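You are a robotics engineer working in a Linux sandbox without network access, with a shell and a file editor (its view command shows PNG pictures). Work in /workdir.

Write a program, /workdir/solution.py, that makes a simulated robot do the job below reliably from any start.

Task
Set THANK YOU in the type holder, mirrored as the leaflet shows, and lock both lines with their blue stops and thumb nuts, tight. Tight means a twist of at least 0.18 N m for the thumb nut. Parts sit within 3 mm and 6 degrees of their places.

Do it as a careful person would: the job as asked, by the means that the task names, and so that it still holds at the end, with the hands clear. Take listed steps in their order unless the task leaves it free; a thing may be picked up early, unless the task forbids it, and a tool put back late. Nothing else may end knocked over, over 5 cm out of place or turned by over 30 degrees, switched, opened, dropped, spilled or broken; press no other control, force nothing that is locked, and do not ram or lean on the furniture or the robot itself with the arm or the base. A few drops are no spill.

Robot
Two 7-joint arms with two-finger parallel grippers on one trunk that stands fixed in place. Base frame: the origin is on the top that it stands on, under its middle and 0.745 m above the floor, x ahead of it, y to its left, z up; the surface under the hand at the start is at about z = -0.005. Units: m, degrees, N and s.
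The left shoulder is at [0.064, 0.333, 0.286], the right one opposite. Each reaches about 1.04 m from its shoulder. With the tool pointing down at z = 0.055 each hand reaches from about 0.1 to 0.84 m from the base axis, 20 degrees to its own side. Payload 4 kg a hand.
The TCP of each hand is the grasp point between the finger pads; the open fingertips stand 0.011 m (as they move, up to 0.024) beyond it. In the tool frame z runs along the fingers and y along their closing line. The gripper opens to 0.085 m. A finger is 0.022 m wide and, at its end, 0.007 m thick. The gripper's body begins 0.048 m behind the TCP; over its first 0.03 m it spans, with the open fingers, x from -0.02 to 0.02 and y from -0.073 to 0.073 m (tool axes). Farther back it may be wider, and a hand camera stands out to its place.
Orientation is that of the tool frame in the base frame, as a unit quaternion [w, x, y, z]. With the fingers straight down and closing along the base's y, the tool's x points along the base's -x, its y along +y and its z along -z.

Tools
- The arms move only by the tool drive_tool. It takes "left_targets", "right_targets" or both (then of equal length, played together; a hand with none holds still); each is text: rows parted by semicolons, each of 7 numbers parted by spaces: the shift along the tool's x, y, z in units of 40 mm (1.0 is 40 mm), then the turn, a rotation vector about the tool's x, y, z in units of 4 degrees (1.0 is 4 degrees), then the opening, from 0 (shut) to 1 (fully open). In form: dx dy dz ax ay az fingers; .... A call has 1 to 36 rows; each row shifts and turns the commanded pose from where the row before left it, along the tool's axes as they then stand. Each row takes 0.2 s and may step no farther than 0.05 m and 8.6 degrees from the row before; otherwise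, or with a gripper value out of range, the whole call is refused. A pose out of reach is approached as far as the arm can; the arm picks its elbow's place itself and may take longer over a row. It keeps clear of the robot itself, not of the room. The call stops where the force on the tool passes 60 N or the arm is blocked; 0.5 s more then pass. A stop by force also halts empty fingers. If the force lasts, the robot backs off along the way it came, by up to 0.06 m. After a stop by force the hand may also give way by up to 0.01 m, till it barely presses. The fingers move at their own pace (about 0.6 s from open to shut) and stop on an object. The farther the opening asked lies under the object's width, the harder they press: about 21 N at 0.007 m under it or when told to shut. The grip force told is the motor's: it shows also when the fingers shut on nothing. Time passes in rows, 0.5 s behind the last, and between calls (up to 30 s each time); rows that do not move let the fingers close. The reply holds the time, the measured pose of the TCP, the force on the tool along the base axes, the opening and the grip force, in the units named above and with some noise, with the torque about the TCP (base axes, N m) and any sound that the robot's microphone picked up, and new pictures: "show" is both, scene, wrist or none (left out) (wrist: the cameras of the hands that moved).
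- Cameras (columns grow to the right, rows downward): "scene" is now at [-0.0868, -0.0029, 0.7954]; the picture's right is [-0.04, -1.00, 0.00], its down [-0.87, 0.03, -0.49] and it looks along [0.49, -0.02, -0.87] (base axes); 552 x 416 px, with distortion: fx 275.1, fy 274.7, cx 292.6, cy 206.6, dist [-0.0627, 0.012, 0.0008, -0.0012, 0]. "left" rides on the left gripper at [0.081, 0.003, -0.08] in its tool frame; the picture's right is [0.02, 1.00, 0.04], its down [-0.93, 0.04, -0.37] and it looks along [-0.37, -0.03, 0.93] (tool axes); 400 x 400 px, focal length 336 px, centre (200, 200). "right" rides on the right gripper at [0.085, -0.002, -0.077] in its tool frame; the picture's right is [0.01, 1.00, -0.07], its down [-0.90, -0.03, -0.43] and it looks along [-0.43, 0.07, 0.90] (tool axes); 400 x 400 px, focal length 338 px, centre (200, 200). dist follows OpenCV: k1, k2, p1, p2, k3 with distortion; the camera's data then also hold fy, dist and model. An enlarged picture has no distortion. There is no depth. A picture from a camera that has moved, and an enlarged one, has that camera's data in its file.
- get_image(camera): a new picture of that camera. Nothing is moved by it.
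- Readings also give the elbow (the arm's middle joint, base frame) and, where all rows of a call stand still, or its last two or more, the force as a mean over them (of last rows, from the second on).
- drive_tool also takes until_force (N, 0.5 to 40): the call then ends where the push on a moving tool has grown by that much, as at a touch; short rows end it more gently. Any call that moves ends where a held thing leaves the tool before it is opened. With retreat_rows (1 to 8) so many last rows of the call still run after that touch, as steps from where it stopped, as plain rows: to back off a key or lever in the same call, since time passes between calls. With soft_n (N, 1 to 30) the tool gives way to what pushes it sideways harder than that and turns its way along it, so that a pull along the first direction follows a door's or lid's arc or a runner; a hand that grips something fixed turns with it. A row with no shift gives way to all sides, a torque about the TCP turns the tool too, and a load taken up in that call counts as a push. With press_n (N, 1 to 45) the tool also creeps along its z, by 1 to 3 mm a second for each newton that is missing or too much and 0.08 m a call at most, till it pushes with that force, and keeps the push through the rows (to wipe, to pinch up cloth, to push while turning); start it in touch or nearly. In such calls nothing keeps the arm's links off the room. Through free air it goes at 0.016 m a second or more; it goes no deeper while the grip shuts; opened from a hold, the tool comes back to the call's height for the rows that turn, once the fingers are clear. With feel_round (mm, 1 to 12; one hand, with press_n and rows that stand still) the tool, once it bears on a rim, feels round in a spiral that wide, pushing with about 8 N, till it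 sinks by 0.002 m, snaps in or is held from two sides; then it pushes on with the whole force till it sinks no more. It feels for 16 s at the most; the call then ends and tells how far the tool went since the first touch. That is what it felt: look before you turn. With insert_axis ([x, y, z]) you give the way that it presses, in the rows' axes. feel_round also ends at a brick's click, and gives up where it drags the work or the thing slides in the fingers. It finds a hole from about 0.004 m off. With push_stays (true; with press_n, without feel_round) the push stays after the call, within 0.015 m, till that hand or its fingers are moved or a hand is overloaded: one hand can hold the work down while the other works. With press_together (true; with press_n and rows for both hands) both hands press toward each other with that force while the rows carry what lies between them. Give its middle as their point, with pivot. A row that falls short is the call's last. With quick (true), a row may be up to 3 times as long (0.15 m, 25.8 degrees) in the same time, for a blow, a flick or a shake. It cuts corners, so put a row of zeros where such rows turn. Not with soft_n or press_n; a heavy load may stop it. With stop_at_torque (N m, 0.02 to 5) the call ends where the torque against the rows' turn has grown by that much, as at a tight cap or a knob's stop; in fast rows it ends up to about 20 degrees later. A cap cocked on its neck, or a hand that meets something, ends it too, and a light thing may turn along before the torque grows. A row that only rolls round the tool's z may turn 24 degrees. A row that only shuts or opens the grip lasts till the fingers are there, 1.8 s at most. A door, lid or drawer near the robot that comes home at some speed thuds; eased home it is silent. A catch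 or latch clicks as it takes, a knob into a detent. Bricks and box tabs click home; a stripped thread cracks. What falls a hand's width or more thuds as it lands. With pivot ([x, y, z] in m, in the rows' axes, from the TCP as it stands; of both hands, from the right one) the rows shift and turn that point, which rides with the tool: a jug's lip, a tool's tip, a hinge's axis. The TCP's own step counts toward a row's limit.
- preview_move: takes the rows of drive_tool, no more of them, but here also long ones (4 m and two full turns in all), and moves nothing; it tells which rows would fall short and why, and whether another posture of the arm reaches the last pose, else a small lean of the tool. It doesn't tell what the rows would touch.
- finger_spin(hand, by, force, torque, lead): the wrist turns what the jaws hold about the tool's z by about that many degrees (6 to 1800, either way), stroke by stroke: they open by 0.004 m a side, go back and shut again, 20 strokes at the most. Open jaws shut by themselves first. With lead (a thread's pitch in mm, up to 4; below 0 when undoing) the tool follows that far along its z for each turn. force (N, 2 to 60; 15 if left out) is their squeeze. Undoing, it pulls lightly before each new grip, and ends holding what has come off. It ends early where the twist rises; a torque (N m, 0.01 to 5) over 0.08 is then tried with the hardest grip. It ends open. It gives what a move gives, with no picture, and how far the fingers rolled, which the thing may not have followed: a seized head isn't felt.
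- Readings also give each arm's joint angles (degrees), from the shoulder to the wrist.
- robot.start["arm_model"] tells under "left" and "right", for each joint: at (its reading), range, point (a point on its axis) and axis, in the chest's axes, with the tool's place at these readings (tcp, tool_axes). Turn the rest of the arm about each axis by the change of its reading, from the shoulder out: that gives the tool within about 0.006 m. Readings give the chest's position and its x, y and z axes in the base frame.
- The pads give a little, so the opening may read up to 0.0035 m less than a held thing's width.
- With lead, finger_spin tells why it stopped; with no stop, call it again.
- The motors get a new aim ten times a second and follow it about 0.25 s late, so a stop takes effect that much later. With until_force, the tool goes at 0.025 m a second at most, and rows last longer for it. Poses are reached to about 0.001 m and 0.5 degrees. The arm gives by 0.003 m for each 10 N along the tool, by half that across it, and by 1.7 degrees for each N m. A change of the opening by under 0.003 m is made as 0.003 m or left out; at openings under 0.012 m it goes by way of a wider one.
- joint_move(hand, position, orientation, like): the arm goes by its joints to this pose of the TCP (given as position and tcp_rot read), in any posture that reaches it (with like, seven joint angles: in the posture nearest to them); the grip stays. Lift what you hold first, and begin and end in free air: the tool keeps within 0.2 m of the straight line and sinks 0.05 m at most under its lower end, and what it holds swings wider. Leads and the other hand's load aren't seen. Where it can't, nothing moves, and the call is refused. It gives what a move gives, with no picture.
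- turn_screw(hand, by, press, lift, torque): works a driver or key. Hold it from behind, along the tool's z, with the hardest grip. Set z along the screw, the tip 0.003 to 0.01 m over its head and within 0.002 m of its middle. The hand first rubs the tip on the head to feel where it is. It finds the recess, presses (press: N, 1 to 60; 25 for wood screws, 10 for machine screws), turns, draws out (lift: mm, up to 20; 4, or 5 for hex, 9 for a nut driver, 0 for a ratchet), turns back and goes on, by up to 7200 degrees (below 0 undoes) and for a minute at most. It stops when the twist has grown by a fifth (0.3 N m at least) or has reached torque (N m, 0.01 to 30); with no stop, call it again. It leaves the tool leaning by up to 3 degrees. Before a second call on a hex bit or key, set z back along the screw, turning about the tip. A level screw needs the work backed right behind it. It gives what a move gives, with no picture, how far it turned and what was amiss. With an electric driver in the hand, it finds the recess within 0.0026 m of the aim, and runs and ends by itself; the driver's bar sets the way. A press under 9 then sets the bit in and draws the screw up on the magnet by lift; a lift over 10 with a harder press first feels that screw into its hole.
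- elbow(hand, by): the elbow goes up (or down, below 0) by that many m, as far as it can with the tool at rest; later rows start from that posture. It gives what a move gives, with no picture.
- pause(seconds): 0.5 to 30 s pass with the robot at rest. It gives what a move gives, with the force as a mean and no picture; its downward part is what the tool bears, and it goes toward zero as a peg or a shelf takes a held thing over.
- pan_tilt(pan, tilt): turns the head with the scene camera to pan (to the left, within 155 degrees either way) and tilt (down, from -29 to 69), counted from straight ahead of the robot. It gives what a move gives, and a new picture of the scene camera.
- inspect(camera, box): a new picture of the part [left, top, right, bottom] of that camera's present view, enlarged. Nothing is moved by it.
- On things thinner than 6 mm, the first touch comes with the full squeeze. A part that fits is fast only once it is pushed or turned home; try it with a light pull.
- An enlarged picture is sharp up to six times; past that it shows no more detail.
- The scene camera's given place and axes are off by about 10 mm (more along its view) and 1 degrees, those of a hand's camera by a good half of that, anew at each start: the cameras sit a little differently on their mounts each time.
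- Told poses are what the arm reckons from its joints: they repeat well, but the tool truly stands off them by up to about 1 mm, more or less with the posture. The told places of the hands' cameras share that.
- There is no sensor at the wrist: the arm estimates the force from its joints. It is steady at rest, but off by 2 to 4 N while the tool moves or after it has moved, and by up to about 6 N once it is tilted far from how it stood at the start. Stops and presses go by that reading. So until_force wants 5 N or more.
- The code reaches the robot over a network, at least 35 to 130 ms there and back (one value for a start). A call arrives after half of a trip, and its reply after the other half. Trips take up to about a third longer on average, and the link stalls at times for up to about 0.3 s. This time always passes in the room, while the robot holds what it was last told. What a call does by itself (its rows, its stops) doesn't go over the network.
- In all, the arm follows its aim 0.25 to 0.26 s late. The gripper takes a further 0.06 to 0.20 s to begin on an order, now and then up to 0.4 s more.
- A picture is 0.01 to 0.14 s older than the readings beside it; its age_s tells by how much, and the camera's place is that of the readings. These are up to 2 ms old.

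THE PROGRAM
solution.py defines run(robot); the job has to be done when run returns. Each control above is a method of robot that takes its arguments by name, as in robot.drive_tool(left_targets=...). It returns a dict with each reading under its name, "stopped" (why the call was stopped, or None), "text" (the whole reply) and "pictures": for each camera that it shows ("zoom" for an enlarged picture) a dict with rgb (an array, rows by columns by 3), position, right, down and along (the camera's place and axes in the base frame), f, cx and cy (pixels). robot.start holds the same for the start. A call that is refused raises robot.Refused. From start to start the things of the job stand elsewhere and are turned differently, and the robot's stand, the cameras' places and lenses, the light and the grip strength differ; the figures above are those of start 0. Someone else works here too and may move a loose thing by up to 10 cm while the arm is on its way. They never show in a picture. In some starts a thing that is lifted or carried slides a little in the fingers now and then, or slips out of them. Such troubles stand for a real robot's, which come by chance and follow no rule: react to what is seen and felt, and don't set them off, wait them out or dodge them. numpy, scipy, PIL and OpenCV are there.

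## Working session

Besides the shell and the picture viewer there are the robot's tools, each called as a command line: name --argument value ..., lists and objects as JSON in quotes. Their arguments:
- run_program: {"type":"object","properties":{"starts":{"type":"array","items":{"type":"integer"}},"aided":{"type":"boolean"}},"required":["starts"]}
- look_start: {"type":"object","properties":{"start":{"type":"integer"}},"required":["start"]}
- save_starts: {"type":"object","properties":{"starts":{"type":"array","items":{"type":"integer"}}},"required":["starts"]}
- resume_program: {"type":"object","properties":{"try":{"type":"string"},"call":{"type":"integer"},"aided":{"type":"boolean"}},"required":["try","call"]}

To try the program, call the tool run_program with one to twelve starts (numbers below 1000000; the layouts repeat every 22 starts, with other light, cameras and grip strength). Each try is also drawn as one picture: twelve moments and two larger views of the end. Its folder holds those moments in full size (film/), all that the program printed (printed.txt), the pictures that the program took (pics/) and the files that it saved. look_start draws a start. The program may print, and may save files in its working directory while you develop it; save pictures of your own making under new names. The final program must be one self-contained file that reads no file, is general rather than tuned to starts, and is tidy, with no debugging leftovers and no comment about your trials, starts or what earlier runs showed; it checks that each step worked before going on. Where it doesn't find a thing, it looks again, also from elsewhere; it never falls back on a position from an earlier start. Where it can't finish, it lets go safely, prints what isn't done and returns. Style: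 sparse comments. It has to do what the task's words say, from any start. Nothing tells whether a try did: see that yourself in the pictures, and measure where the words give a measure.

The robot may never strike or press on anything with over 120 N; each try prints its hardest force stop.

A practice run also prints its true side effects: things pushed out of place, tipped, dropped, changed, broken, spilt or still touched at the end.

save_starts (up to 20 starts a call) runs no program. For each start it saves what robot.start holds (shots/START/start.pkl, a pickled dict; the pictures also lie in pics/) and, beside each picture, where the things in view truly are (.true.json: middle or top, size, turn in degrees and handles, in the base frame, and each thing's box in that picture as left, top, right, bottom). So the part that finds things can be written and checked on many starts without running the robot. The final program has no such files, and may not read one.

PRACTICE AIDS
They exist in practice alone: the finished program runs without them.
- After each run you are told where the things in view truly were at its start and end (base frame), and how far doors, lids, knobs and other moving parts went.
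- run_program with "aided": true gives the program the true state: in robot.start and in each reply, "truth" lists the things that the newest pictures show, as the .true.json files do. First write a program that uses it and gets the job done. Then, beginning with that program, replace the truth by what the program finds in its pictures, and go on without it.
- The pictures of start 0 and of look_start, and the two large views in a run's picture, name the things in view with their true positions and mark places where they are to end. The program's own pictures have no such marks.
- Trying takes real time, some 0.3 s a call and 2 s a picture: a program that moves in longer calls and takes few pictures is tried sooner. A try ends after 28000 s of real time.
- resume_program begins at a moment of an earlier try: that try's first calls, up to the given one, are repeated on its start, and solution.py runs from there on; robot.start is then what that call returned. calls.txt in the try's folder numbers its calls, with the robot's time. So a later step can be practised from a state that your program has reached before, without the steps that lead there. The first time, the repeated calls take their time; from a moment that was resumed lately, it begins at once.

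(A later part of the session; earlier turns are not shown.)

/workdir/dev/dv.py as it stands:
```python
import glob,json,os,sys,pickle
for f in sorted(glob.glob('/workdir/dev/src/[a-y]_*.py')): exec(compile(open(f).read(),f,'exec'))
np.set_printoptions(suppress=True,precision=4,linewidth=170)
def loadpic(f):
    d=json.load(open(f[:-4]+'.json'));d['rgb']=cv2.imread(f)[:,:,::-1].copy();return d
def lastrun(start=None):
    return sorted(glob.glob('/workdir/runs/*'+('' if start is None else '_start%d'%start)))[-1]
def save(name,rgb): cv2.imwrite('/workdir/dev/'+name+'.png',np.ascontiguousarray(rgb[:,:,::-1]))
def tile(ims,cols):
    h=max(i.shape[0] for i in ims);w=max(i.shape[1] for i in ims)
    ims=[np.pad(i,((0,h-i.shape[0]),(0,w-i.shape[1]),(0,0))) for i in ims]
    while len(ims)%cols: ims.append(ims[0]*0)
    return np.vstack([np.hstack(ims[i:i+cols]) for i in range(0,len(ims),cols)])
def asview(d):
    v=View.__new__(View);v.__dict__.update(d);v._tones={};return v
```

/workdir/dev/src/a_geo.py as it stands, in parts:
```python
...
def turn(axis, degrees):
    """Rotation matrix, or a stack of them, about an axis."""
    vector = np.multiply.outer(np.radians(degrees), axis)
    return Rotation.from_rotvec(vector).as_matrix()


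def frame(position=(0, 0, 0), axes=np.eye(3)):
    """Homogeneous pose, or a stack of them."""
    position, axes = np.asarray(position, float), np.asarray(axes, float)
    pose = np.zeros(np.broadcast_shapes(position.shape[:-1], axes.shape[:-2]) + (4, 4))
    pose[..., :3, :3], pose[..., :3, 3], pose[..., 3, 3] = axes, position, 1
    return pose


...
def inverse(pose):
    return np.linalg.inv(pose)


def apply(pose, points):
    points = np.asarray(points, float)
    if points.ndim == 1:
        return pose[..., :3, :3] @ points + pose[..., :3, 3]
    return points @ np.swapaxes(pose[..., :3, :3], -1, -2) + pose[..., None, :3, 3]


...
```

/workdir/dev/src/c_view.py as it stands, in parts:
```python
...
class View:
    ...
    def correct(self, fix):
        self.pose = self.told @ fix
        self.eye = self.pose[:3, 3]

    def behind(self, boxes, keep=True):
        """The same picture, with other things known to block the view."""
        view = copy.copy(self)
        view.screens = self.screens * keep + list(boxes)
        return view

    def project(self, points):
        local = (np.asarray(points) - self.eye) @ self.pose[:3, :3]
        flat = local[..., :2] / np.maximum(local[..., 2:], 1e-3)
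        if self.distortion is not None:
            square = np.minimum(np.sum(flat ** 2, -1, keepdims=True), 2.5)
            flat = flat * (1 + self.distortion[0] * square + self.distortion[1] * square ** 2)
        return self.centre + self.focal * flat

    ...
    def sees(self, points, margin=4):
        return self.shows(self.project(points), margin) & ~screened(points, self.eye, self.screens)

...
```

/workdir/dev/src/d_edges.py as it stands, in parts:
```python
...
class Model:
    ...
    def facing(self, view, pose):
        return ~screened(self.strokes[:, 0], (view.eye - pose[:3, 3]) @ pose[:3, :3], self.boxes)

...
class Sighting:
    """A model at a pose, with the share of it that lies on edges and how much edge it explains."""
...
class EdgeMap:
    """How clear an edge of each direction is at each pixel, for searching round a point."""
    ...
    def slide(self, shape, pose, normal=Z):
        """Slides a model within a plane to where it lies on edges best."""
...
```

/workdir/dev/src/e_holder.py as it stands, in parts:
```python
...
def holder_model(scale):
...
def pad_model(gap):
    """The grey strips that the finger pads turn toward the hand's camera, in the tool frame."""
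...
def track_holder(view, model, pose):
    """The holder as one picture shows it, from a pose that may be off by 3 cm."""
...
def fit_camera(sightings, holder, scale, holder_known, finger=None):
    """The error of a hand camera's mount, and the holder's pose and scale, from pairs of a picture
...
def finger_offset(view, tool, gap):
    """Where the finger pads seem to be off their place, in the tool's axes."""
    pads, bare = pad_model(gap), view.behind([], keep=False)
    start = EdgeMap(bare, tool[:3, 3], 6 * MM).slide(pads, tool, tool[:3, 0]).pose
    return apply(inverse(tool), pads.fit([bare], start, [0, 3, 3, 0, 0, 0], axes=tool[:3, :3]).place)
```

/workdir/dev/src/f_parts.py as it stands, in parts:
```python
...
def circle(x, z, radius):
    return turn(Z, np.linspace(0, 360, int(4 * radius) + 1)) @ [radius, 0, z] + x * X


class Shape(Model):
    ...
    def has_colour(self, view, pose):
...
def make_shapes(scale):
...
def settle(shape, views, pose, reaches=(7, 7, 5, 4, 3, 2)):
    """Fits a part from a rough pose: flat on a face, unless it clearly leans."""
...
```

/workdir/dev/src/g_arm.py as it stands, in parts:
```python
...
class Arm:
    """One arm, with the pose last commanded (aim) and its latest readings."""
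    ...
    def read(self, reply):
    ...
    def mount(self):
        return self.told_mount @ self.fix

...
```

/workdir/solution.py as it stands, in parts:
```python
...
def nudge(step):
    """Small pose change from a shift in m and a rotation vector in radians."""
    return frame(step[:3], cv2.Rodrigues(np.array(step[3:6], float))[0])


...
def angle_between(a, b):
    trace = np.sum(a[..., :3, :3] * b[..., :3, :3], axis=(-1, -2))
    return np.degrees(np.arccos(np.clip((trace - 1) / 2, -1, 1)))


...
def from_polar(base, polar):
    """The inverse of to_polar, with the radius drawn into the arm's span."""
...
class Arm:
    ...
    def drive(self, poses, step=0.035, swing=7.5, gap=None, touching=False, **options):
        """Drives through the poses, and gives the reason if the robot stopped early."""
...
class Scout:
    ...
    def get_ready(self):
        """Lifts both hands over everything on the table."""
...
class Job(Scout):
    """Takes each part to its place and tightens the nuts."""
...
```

```bash
cd /workdir && cat >> dev/dv.py <<'E'
def rd(run): 
    return run if '/' in str(run) else sorted(glob.glob('/workdir/runs/*_start%s'%run))[-1]
def lv(run,n):
    d=pickle.load(open(f'{rd(run)}/v{n:04d}.pkl','rb'));d['rgb']=cv2.imdecode(d.pop('png'),1);return asview(d)
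def overlay(v,f,size=None,col=(255,0,0),k=1):
    im=cv2.resize(v.rgb,None,fx=k,fy=k,interpolation=cv2.INTER_CUBIC)
    for f in (f if isinstance(f,list) else [f]):
      if f:
        P=apply(f.pose,f.shape.strokes[f.shape.facing(v,f.pose),0])
        for q in v.project(P[v.sees(P)]): cv2.circle(im,tuple(np.rint((q+.5)*k-.5).astype(int)),1,col,-1)
    return im if size is None else cv2.resize(im,(size,size),interpolation=cv2.INTER_AREA)
def label(im,t):
    im=np.ascontiguousarray(im).copy();cv2.putText(im,str(t),(2,14),0,.45,(0,0,0),3);cv2.putText(im,str(t),(2,14),0,.45,(255,255,255),1);return im
def ps(p): return f"{np.round(p[:3,3]*1e3,1)} {np.round(Rotation.from_matrix(p[:3,:3]).as_rotvec(degrees=True),2)}"
E
cat > dev/a.py <<'E'
exec(open('/workdir/dev/dv.py').read())
V=[lv(10,n) for n in range(20,31,2)]
holder=frame([.4588,.4279,.012],turn(Z,48.9));scale=.97;finger=None
for it in range(3):
    S=[(v,track_holder(v,holder_model(scale),holder)) for v in V]
    print([round(s.share,2) for _,s in S])
    fix,holder,scale=fit_camera([p for p in S if p[1].share>.68],holder,scale,False,None)
    for v in V: v.correct(fix)
    print(ps(fix),ps(holder),scale,np.array([finger_offset(v,v.tool,v.opening) for v in V]).T*1e3)
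ims=[]
for v,s in S:
    P=pad_model(v.opening);b=v.behind([],False)
    im=overlay(v,s);v.rgb=im;b.rgb=im;ims.append(overlay(b,Sighting(P,v.tool@frame(finger_offset(lv(10,v.tag),v.tool,v.opening)*0)),col=(0,255,0)))
save('a',tile(ims,3))
E
python3 dev/a.py
```

```text
[np.float64(0.91), np.float64(0.98), np.float64(0.89), np.float64(0.84), np.float64(0.89), np.float64(0.98)]
[-6.9 -1.5  3.2] [ 0.34 -0.02 -0.07] [458.5 428.2  18. ] [ 0.    0.   48.75] 1.0087859204560674 [[ 0.     -0.      0.     -0.      0.      0.    ]
 [ 0.2187  0.2712  0.3772  0.1898  0.2781  0.1392]
 [-0.6063 -0.4287 -0.6068 -0.1305  0.0593  0.2829]]
[np.float64(0.91), np.float64(0.98), np.float64(0.9), np.float64(0.84), np.float64(0.88), np.float64(0.98)]
[-7.2 -1.3  3.2] [ 0.36  0.02 -0.15] [458.3 428.4  18. ] [ 0.    0.   48.85] 1.0093126456657655 [[ 0.     -0.      0.     -0.      0.      0.    ]
 [ 0.0491  0.0974  0.2077  0.0115  0.1081 -0.0313]
 [-0.8108 -0.6337 -0.7971 -0.3688 -0.178   0.0477]]
[np.float64(0.91), np.float64(0.98), np.float64(0.9), np.float64(0.83), np.float64(0.88), np.float64(0.98)]
[-7.1 -1.3  3.1] [ 0.37  0.01 -0.13] [458.3 428.4  18. ] [ 0.    0.   48.83] 1.0093999869976238 [[ 0.     -0.      0.     -0.      0.      0.    ]
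 [ 0.0619  0.1104  0.2203  0.0252  0.121  -0.0182]
 [-0.8267 -0.6495 -0.8135 -0.3774 -0.1837  0.0427]]
```

View /workdir/dev/a.png

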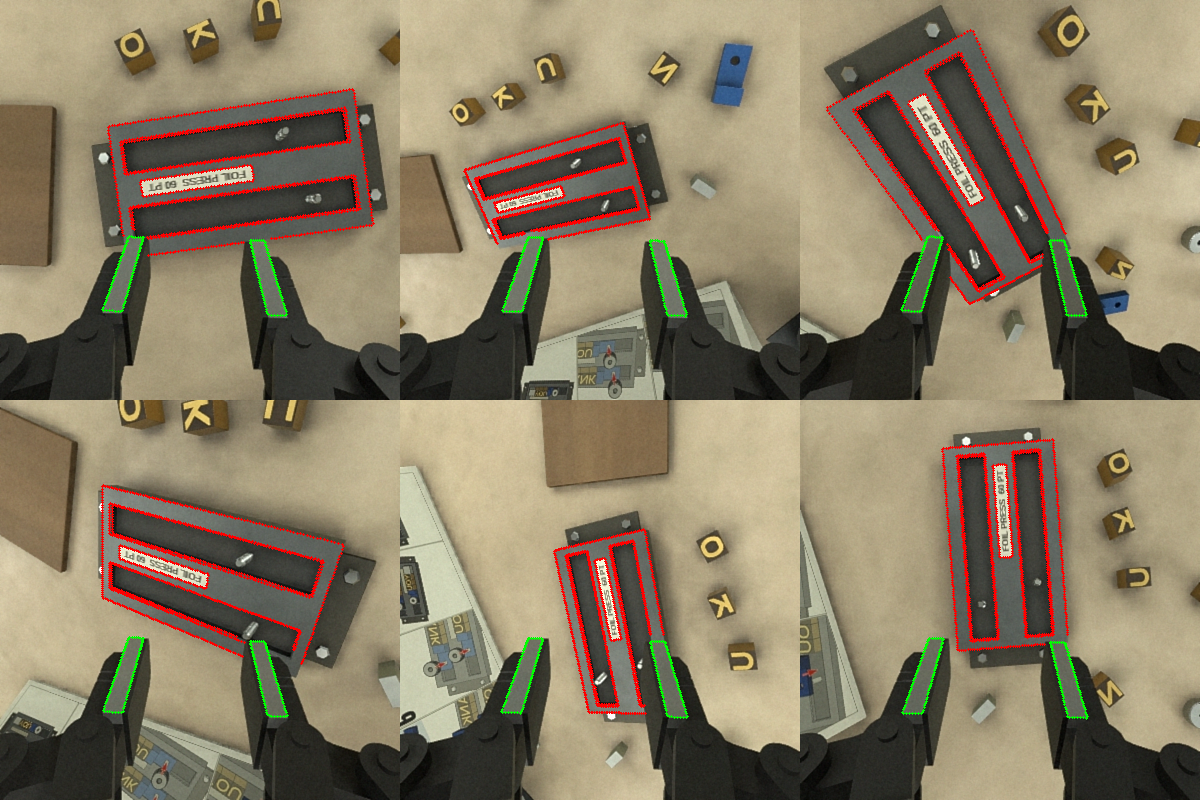

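```bash
cd /workdir && cat > dev/a.py <<'E'
exec(open('/workdir/dev/dv.py').read())
V=[lv(10,n) for n in range(20,31,2)]
start=pickle.load(open(f'shots/10/start.pkl','rb'));R=type('R',(),dict(start=start));arm=Arm(R,'left')
print(ps(arm.told_mount),start['left_tcp_rot'],start['left_position'])
for v in V: print(ps(inverse(v.tool)@v.told),v.opening)
holder=frame([.4588,.4279,.012],turn(Z,48.9));scale=.97;finger=None
for v in V: v.correct(np.eye(4))
for it in range(4):
    S=[(v,track_holder(v,holder_model(scale),holder)) for v in V]
    print(np.round([s.share for _,s in S],2))
    arm.fix,holder,scale=fit_camera([p for p in S if p[1].share>.68],holder,scale,False,finger)
    for v in V: v.correct(arm.fix)
    o=np.array([finger_offset(v,v.tool,v.opening) for v in V])
    print(ps(arm.fix),ps(holder),scale,o.T[1:]*1e3)
    pad = np.array([0.0107, 0, 0.005]);seen = pad + np.median(o, 0)
    finger = apply(inverse(arm.told_mount), pad), apply(inverse(arm.mount()), seen)
E
python3 dev/a.py
```

```text
[ 77.6   6.4 -75.8] [-22.48 -21.99  86.25] [0.001, 0.0, 1.0, 0.0] [0.4155, 0.4703, 0.3394]
[ 77.5   6.5 -75.7] [-22.54 -22.12  86.24] 0.0356
[ 77.6   6.4 -75.6] [-22.62 -22.05  86.19] 0.0356
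[ 77.2   6.7 -75.5] [-22.46 -22.09  86.21] 0.0356
[ 77.8   6.5 -75.6] [-22.53 -22.13  86.31] 0.0356
[ 77.3   6.9 -75.2] [-22.3  -22.13  86.36] 0.0356
[ 78.    6.6 -75.2] [-22.52 -22.24  86.27] 0.0356
[0.91 0.98 0.89 0.84 0.89 0.98]
[-6.9 -1.5  3.2] [ 0.34 -0.02 -0.07] [458.5 428.2  18. ] [ 0.    0.   48.75] 1.0087859204560674 [[ 0.2187  0.2712  0.3772  0.1898  0.2781  0.1392]
 [-0.6063 -0.4287 -0.6068 -0.1305  0.0593  0.2829]]
[0.91 0.98 0.9  0.84 0.88 0.98]
[-7.2 -1.5  3.7] [ 0.36  0.03 -0.16] [458.3 428.4  17.7] [ 0.    0.   48.87] 1.0082417902785297 [[-0.0069  0.0412  0.1525 -0.0471  0.0507 -0.0861]
 [-0.3106 -0.1422 -0.3071  0.1178  0.3209  0.5352]]
[0.91 0.98 0.9  0.84 0.88 0.98]
[-7.2 -1.6  3.6] [ 0.35  0.02 -0.16] [458.4 428.5  17.7] [ 0.    0.   48.86] 1.0084249812612271 [[-0.017   0.0314  0.1425 -0.0546  0.0418 -0.0967]
 [-0.3279 -0.1498 -0.3142  0.1134  0.3103  0.5337]]
[0.91 0.98 0.9  0.83 0.88 0.98]
[-7.2 -1.6  3.6] [ 0.35  0.02 -0.15] [458.4 428.5  17.7] [ 0.    0.   48.86] 1.008291671619422 [[-0.0175  0.0316  0.1429 -0.0564  0.0406 -0.0967]
 [-0.3055 -0.1426 -0.3045  0.1207  0.3194  0.5455]]
```

```bash
cd /workdir && sed -i 's|^holder=frame.*|holder=frame([0.3998,0.3596,0.012], turn(Z,48.83)) @ frame(-HOLDER_MIDDLE);scale=.97;finger=None|; /^for v in V: print/d' dev/a.py && sed -i 's|    print(np.round(\[s.share for _,s in S\],2))|    print(np.round([s.share for _,s in S],2),np.round([s.merit for _,s in S]))|' dev/a.py && python3 dev/a.py; python3 - <<'E'
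import pickle
s=pickle.load(open('/workdir/shots/10/start.pkl','rb'));print({k:v for k,v in s['pictures']['left'].items() if k!='rgb'})
E
sed -n '18,32p' runs/018_start10/calls.txt | cut -c1-150
```

```text
[ 77.6   6.4 -75.8] [-22.48 -21.99  86.25] [0.001, 0.0, 1.0, 0.0] [0.4155, 0.4703, 0.3394]
[0.91 0.98 0.79 0.84 0.89 0.98] [730. 767. 394. 632. 539. 780.]
[-8.2 -2.7 -2.9] [ 0.03  0.23 -0.52] [458.6 427.9  22.2] [ 0.    0.   49.24] 1.014890168038019 [[ 0.7286  0.8023  0.8115  0.802   0.7929  0.7843]
 [-7.832  -7.5083 -7.6097 -5.8663 -7.9532 -5.384 ]]
[0.91 0.98 0.9  0.84 0.88 0.98] [728. 790. 510. 637. 587. 801.]
[-8.6 -4.  10.1] [ 0.3   0.12 -0.23] [458.8 428.6  14.1] [ 0.    0.   48.95] 0.9965876749601645 [[ 3.4638 -0.7887 -0.5413 -1.1465 -0.7408 -1.1395]
 [-2.09   -2.4623 -2.48   -0.909   6.1868 -1.1864]]
[0.91 0.98 0.9  0.83 0.88 0.97] [744. 805. 521. 642. 599. 804.]
[-7.7 -4.6 12. ] [ 0.29  0.09 -0.19] [458.9 427.8  13.4] [ 0.   0.  48.9] 0.9917649772421404 [[ 4.1766  0.1826  0.3891 -0.7914  0.186  -0.157 ]
 [-2.3788 -1.1764 -0.8653 -1.0827  7.7385 -0.3675]]
[0.91 0.98 0.89 0.83 0.88 0.97] [743. 803. 521. 643. 599. 804.]
[-7.9 -4.9 13.1] [ 0.28  0.09 -0.21] [458.9 427.9  12.8] [ 0.    0.   48.92] 0.9899560949062168 [[ 5.2885  0.0994 -0.9932  5.1151  0.0979 -0.1929]
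 [-1.503  -0.6201  8.11   -0.3857  8.6189  0.2221]]
{'position': array([0.3377, 0.4767, 0.415 ]), 'right': array([-0.0303,  0.9996, -0.0022]), 'down': array([0.8776, 0.0277, 0.4787]), 'along': array([ 0.4785,  0.0126, -0.878 ]), 'f': 312.8, 'cx': 200.0, 'cy': 200.0, 'age_s': 0.035}
18 45.5 s drive_tool
19 47.0 s elbow
20 47.1 s get_image
21 50.5 s drive_tool
22 50.6 s get_image
23 53.9 s drive_tool
24 54.0 s get_image
25 57.7 s drive_tool
26 57.8 s get_image
27 60.6 s drive_tool
28 60.7 s get_image
29 62.4 s drive_tool
30 62.5 s get_image
31 73.3 s drive_tool
32 73.5 s get_image
```

```bash
cd /workdir && cat > dev/show.py <<'E'
exec(open('/workdir/dev/dv.py').read())
cols=int(sys.argv[1]);k=float(sys.argv[2]);ims=[]
for a in sys.argv[3:]:
    r,ns=a.split(':')
    for n in ns.split(','): ims.append(label(cv2.resize(lv(r,int(n)).rgb,None,fx=k,fy=k,interpolation=cv2.INTER_CUBIC if k>1 else cv2.INTER_AREA),f'{r[-8:]}:{n}'))
save('a',tile(ims,cols))
E
python3 dev/show.py 4 1 3:120,126,139,145,166,172 10:133,139; grep -B2 'not as it was' runs/018_start3/log.txt | grep recognise | cut -c1-260
```

```text
[  89    163s]     recognise([view89, view87], [ 0.3527 -0.3235  0.0259], ., <long spacing block [ 352.7 -323.5   25.9] yaw52.9 tilt7 s0.63 m42>) = None  (2.9s)
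[ 149    271s]     recognise([view149, view147], [ 0.3423 -0.5066  0.0062], ., <A [ 342.3 -506.6    6.2] yaw-81.5 tilt0 s0.99 m130>) = None  (4.1s)
[ 196    346s]     recognise([view196, view194], [ 0.4356 -0.398   0.0171], ., <A [ 435.6 -398.    17.1] yaw-38.1 tilt0 s0.90 m114>) = None  (3.8s)
```

View /workdir/dev/a.png

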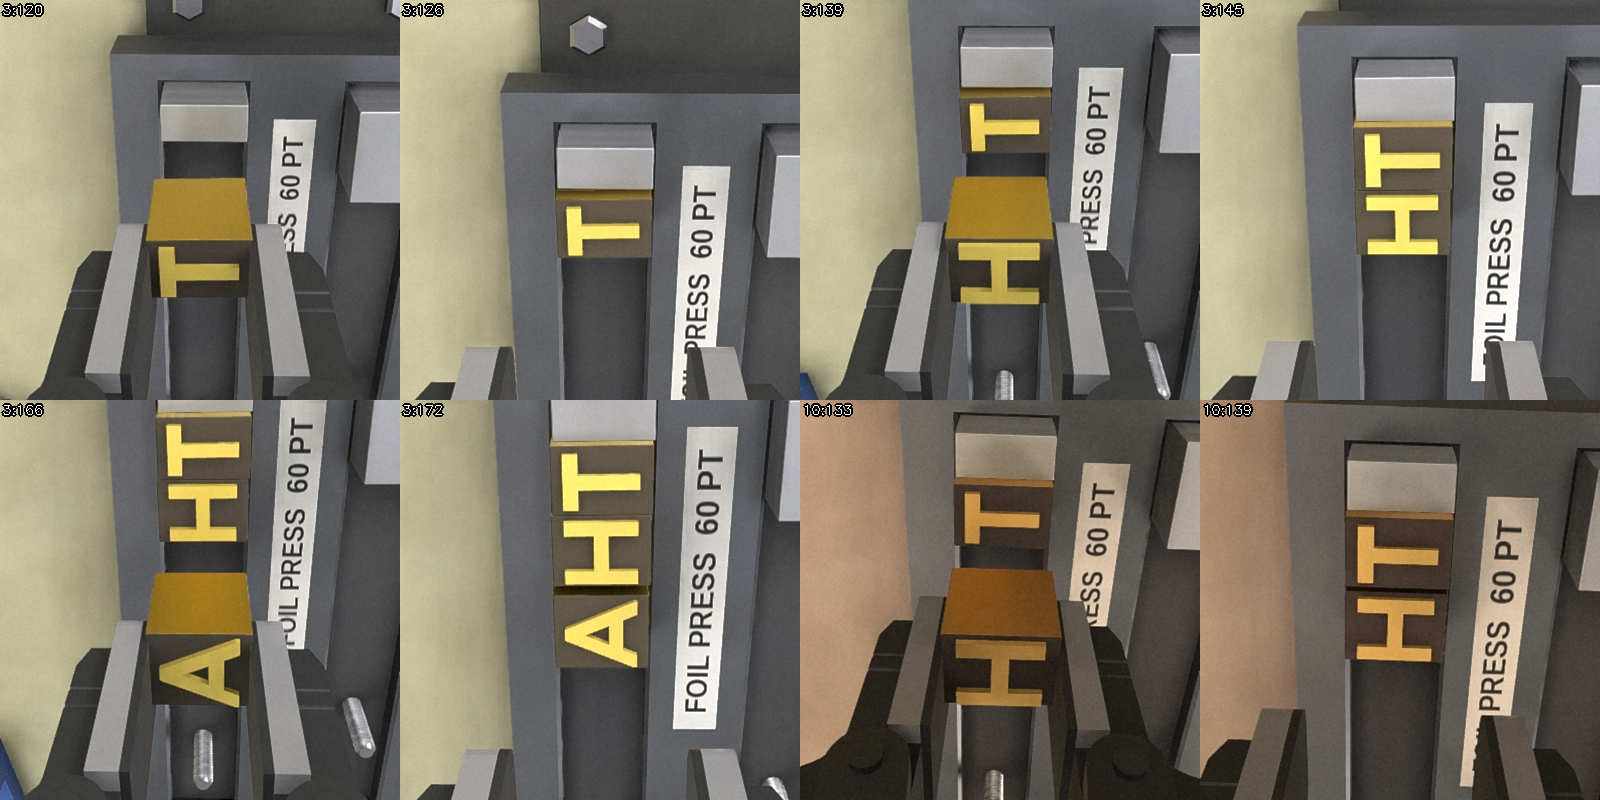

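```bash
cd /workdir && cat > dev/a.py <<'E'
exec(open('/workdir/dev/dv.py').read())
S=make_shapes(.918);ims=[]
for ns,p,yaw in (((149,147),[.3423,-.5066,.0062],-81.5),((196,194),[.4356,-.398,.0171],-38.1)):
    V=[lv(3,n) for n in ns];pose=frame(p,turn(Z,yaw));e=EdgeMap(V[0],np.array(p),.016)
    g=e.slide(S['A'],pose);a=settle(S['A'],V[:1],g.pose);b=settle(S['A'],V,a.pose)
    print(ps(g.pose),ps(a.pose),a.share,ps(b.pose),b.share,S['A'].has_colour(V[0],b.pose))
    ims+=[overlay(v,b) for v in V]
ims+=[lv(3,89).rgb,lv(10,34).rgb,lv(10,39).rgb,lv(10,32).rgb]
save('a',tile(ims,4))
E
python3 dev/a.py; grep -n 'recognise' runs/018_start3/log.txt | head -22 | cut -c1-170
```

```text
[ 341.4 -505.9    6.2] [  0.    0.  -81.5] [ 341.4 -505.8    6.5] [  0.     0.   -81.29] 0.884360594468095 [ 342.4 -506.1    7.2] [  0.     0.   -81.18] 0.5881979633886094 True
[ 433.1 -397.    17.1] [  0.    0.  -38.1] [ 435.7 -398.7   22.1] [  0.     0.   -37.58] 0.7520470512258197 [ 434.5 -397.3   19. ] [  0.     0.   -37.43] 0.45177328412391776 True
45:[  33     76s]   recognise([view33], [ 0.4019 -0.2718  0.0087], .) = <stop [ 395.6 -268.7    6.3] yaw-28.2 tilt0 s0.97 m122>  
46:[  34     76s]   recognise([view34], [ 0.5448 -0.3852  0.0087], .) = <Y [ 548.8 -387.4    7.5] yaw66.5 tilt0 s0.94 m103>  
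47:[  35     76s]   recognise([view35], [ 0.5876 -0.4838  0.0087], .) = <O [ 594.3 -490.9    5.2] yaw134.6 tilt0 s0.97 m116>  
48:[  36     76s]   recognise([view36], [ 0.5427 -0.5884  0.0087], .) = <H [ 544.6 -596.6   12. ] yaw152.6 tilt0 s0.97 m126>  
49:[  37     76s]   recognise([view37], [ 0.2584 -0.5152  0.0087], .) = <stop [ 250.5 -515.4    3.8] yaw-78.6 tilt0 s0.98 m174>  
50:[  38     76s]   recognise([view38], [ 0.344  -0.5001  0.0087], .) = <A [ 342.3 -506.6    6.2] yaw-81.5 tilt0 s0.99 m130>  
51:[  39     76s]   recognise([view39], [ 0.4918 -0.4818  0.0087], .) = <U [ 492.9 -487.9    6.8] yaw-112.8 tilt0 s0.98 m118>  
52:[  40     76s]   recognise([view40], [ 0.3039 -0.4787  0.0087], .) = <N [ 300.5 -482.1    6.2] yaw0.6 tilt0 s0.95 m124>  
53:[  41     76s]   recognise([view41], [ 0.2872 -0.555   0.0087], .) = <T [ 284.6 -560.     5.6] yaw-126.1 tilt0 s0.98 m95>  
54:[  42     76s]   recognise([view42], [ 0.4772 -0.4498  0.0087], .) = None  (1.3s)
55:[  43     76s]   recognise([view43], [ 0.4495 -0.6289  0.0087], .) = None  (1.4s)
56:[  44     76s]   recognise([view44], [ 0.3502 -0.3173  0.0087], .) = None  (1.2s)
57:[  45     76s]   recognise([view45], [ 0.3363 -0.3315  0.0087], .) = <long spacing block [ 352.7 -323.5   25.9] yaw52.9 tilt7 s0.63 m42>  (1.2s)
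58:[  46     76s]   recognise([view46], [ 0.4895 -0.5423  0.0087], .) = None  (1.5s)
59:[  47     76s]   recognise([view47], [ 0.405  -0.5227  0.0087], .) = <nut [ 404.1 -528.     7.7] yaw12.0 tilt0 s0.92 m56>  
60:[  48     76s]   recognise([view48], [ 0.2795 -0.2408  0.0087], .) = <nut [ 273.5 -231.7   11.3] yaw12.1 tilt6 s0.71 m38>  (1.3s)
61:[  49     76s]   recognise([view49], [ 0.2433 -0.37    0.0087], .) = <short spacing block [ 236.5 -373.4    7.3] yaw60.9 tilt0 s0.97 m61>  
62:[  50     76s]   recognise([view50], [ 0.287  -0.3968  0.0087], .) = <long spacing block [ 276.3 -402.7    6.6] yaw76.3 tilt0 s0.95 m82>  
70:[  54     96s]     recognise([view54, view52], [ 0.2365 -0.3734  0.0073], ., <short spacing block [ 236.5 -373.4    7.3] yaw60.9 tilt0 s0.97 m61>) = <short spacing blo
87:[  70    124s]     recognise([view70, view68], [ 0.4566 -0.706   0.0054], ., <short spacing block [ 456.6 -706.     5.4] yaw40.0 tilt0 s0.97 m61>) = <short spacing blo
108:[  89    163s]     recognise([view89, view87], [ 0.3527 -0.3235  0.0259], ., <long spacing block [ 352.7 -323.5   25.9] yaw52.9 tilt7 s0.63 m42>) = None  (2.9s)
118:[  94    177s]     recognise([view94, view92], [ 0.2763 -0.4027  0.0066], ., <long spacing block [ 276.3 -402.7    6.6] yaw76.3 tilt0 s0.95 m82>) = <long spacing bloc
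```

View /workdir/dev/a.png

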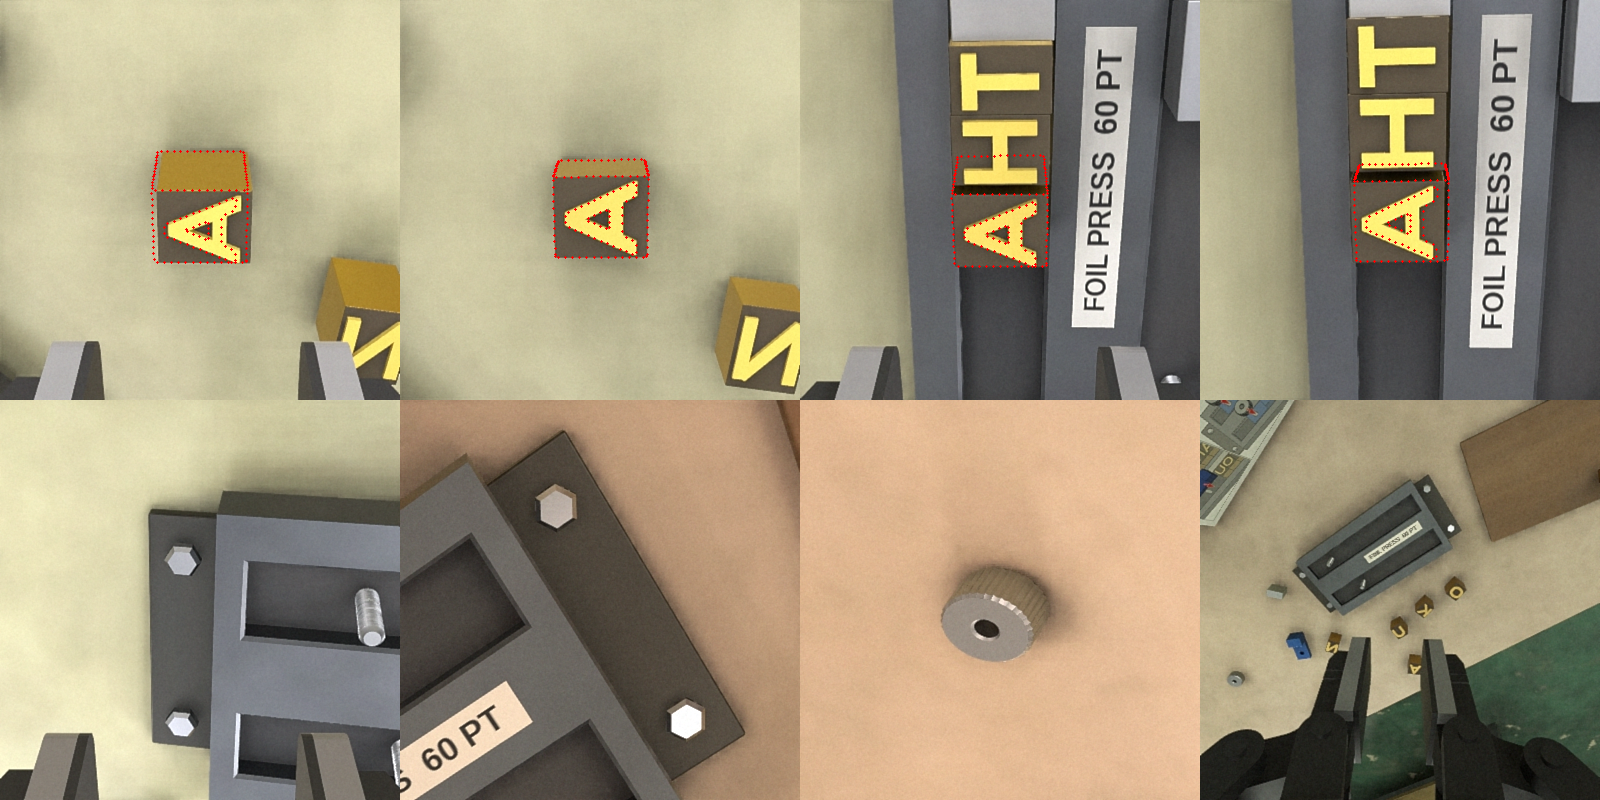

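```bash
cd /workdir && cat > dev/exp.py <<'E'

def run(robot):
    job=Job(robot);job.get_ready();arm=job.arms[0];job.arm=arm
    rng=np.random.default_rng(0);home=arm.aim
    arm.drive([from_polar(arm.base,[0,.45,.3,0,0,0])]);home=arm.aim
    for k in range(12):
        goal=home@nudge([*rng.uniform(-.05,.05,3),0,0,rng.uniform(-.5,.5)]) if k<8 else arm.aim@frame([.0015*(-1)**(k//2),0,0])
        rows,st=arm.rows([goal],.035 if k<4 else .01,7.5 if k<4 else 4)
        arm.read(robot.drive_tool(left_targets=';'.join(rows)));arm.aim=goal;o=[(arm.pose-goal)[:3,3]]
        for j in range(2): arm.read(robot.pause(seconds=.5));o.append((arm.pose-goal)[:3,3])
        print(*[np.round(x*1e3,1) for x in o],np.round(angle_between(arm.pose,goal),2))
    r=robot.inspect(camera='left',box=[100,100,300,300]);print([k for k in r],r['text'][:300])
E
cat dev/src/[a-j]_*.py dev/exp.py > solution.py
```

```text
(no output)
```

run_program --starts '[17]'

```text
start 17: the program ran to its end; ended at 70 s after 44 calls; force stops 0; side effects: none; picture: runs/019_start17/film.png
truly, at the start (base frame, m): 
truly, at the end (base frame, m): letter t type middle [0.189, -0.336, 0.003], turned -146.0 degrees; letter h type middle [0.253, -0.484, 0.003], turned -168.0 degrees; letter a type middle [0.458, -0.386, 0.003], turned 84.0 degrees; letter n type middle [0.486, -0.477, 0.003], turned 27.0 degrees; letter k type middle [0.416, -0.339, 0.003], turned -126.0 degrees; letter y type middle [0.218, -0.517, 0.003], turned -63.0 degrees; letter o type middle [0.368, -0.703, 0.003], turned -56.0 degrees; letter u type middle [0.334, -0.602, 0.003], turned -106.0 degrees; short spacing block middle [0.301, -0.544, 0.001], turned 121.0 degrees; end stop middle [0.096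, -0.176, 0.001], turned 175.0 degrees; long spacing block middle [0.035, -0.22, 0.001], turned -28.0 degrees; end stop middle [0.1, -0.411, 0.001], turned -135.0 degrees; thumb nut middle [0.356, -0.305, -0.003], turned -155.0 degrees; thumb nut middle [0.228, -0.564, -0.003], turned -145.0 degrees
[0.3 0.1 0.1] [0.3 0.1 0.1] [0.3 0.1 0.1] 0.12
[ 0.3  0.3 -0.6] [ 0.2  0.6 -0.2] [ 0.2  0.6 -0.3] 0.24
[ 1.1  0.3 -0.5] [ 1.1  0.4 -0.6] [ 1.1  0.4 -0.5] 0.15
[-0.   0.7 -0.3] [ 0.5  0.7 -0.3] [ 0.5  0.6 -0.3] 0.15
[ 0.5 -0.1  0.2] [ 0.4  0.  -0.5] [ 0.4  0.  -0.4] 0.47
[-0.   0.6 -0.8] [ 0.3  0.3 -0.7] [ 0.3  0.3 -0.6] 0.33
[ 0.4  0.6 -1.4] [ 0.1  0.8 -1. ] [ 0.1  0.8 -1.1] 0.38
[ 0.2  0.5 -1.5] [ 0.1  0.5 -1.3] [ 0.1  0.6 -1.3] 0.11
[ 0.2  0.4 -1.4] [ 0.1  0.4 -1.3] [ 0.1  0.4 -1.4] 0.11
[ 0.4  0.3 -1.2] [ 0.2  0.3 -1.3] [ 0.2  0.3 -1.3] 0.11
[ 0.4  0.5 -1.2] [ 0.5  0.5 -1.2] [ 0.5  0.5 -1.2] 0.11
[ 0.4  0.6 -1.2] [ 0.5  0.7 -1.3] [ 0.5  0.7 -1.3] 0.11
['stopped', 'text', '2.00 times; it has an f, cx and cy of its own', 'pictures'] 2.00 times; it has an f, cx and cy of its own
```

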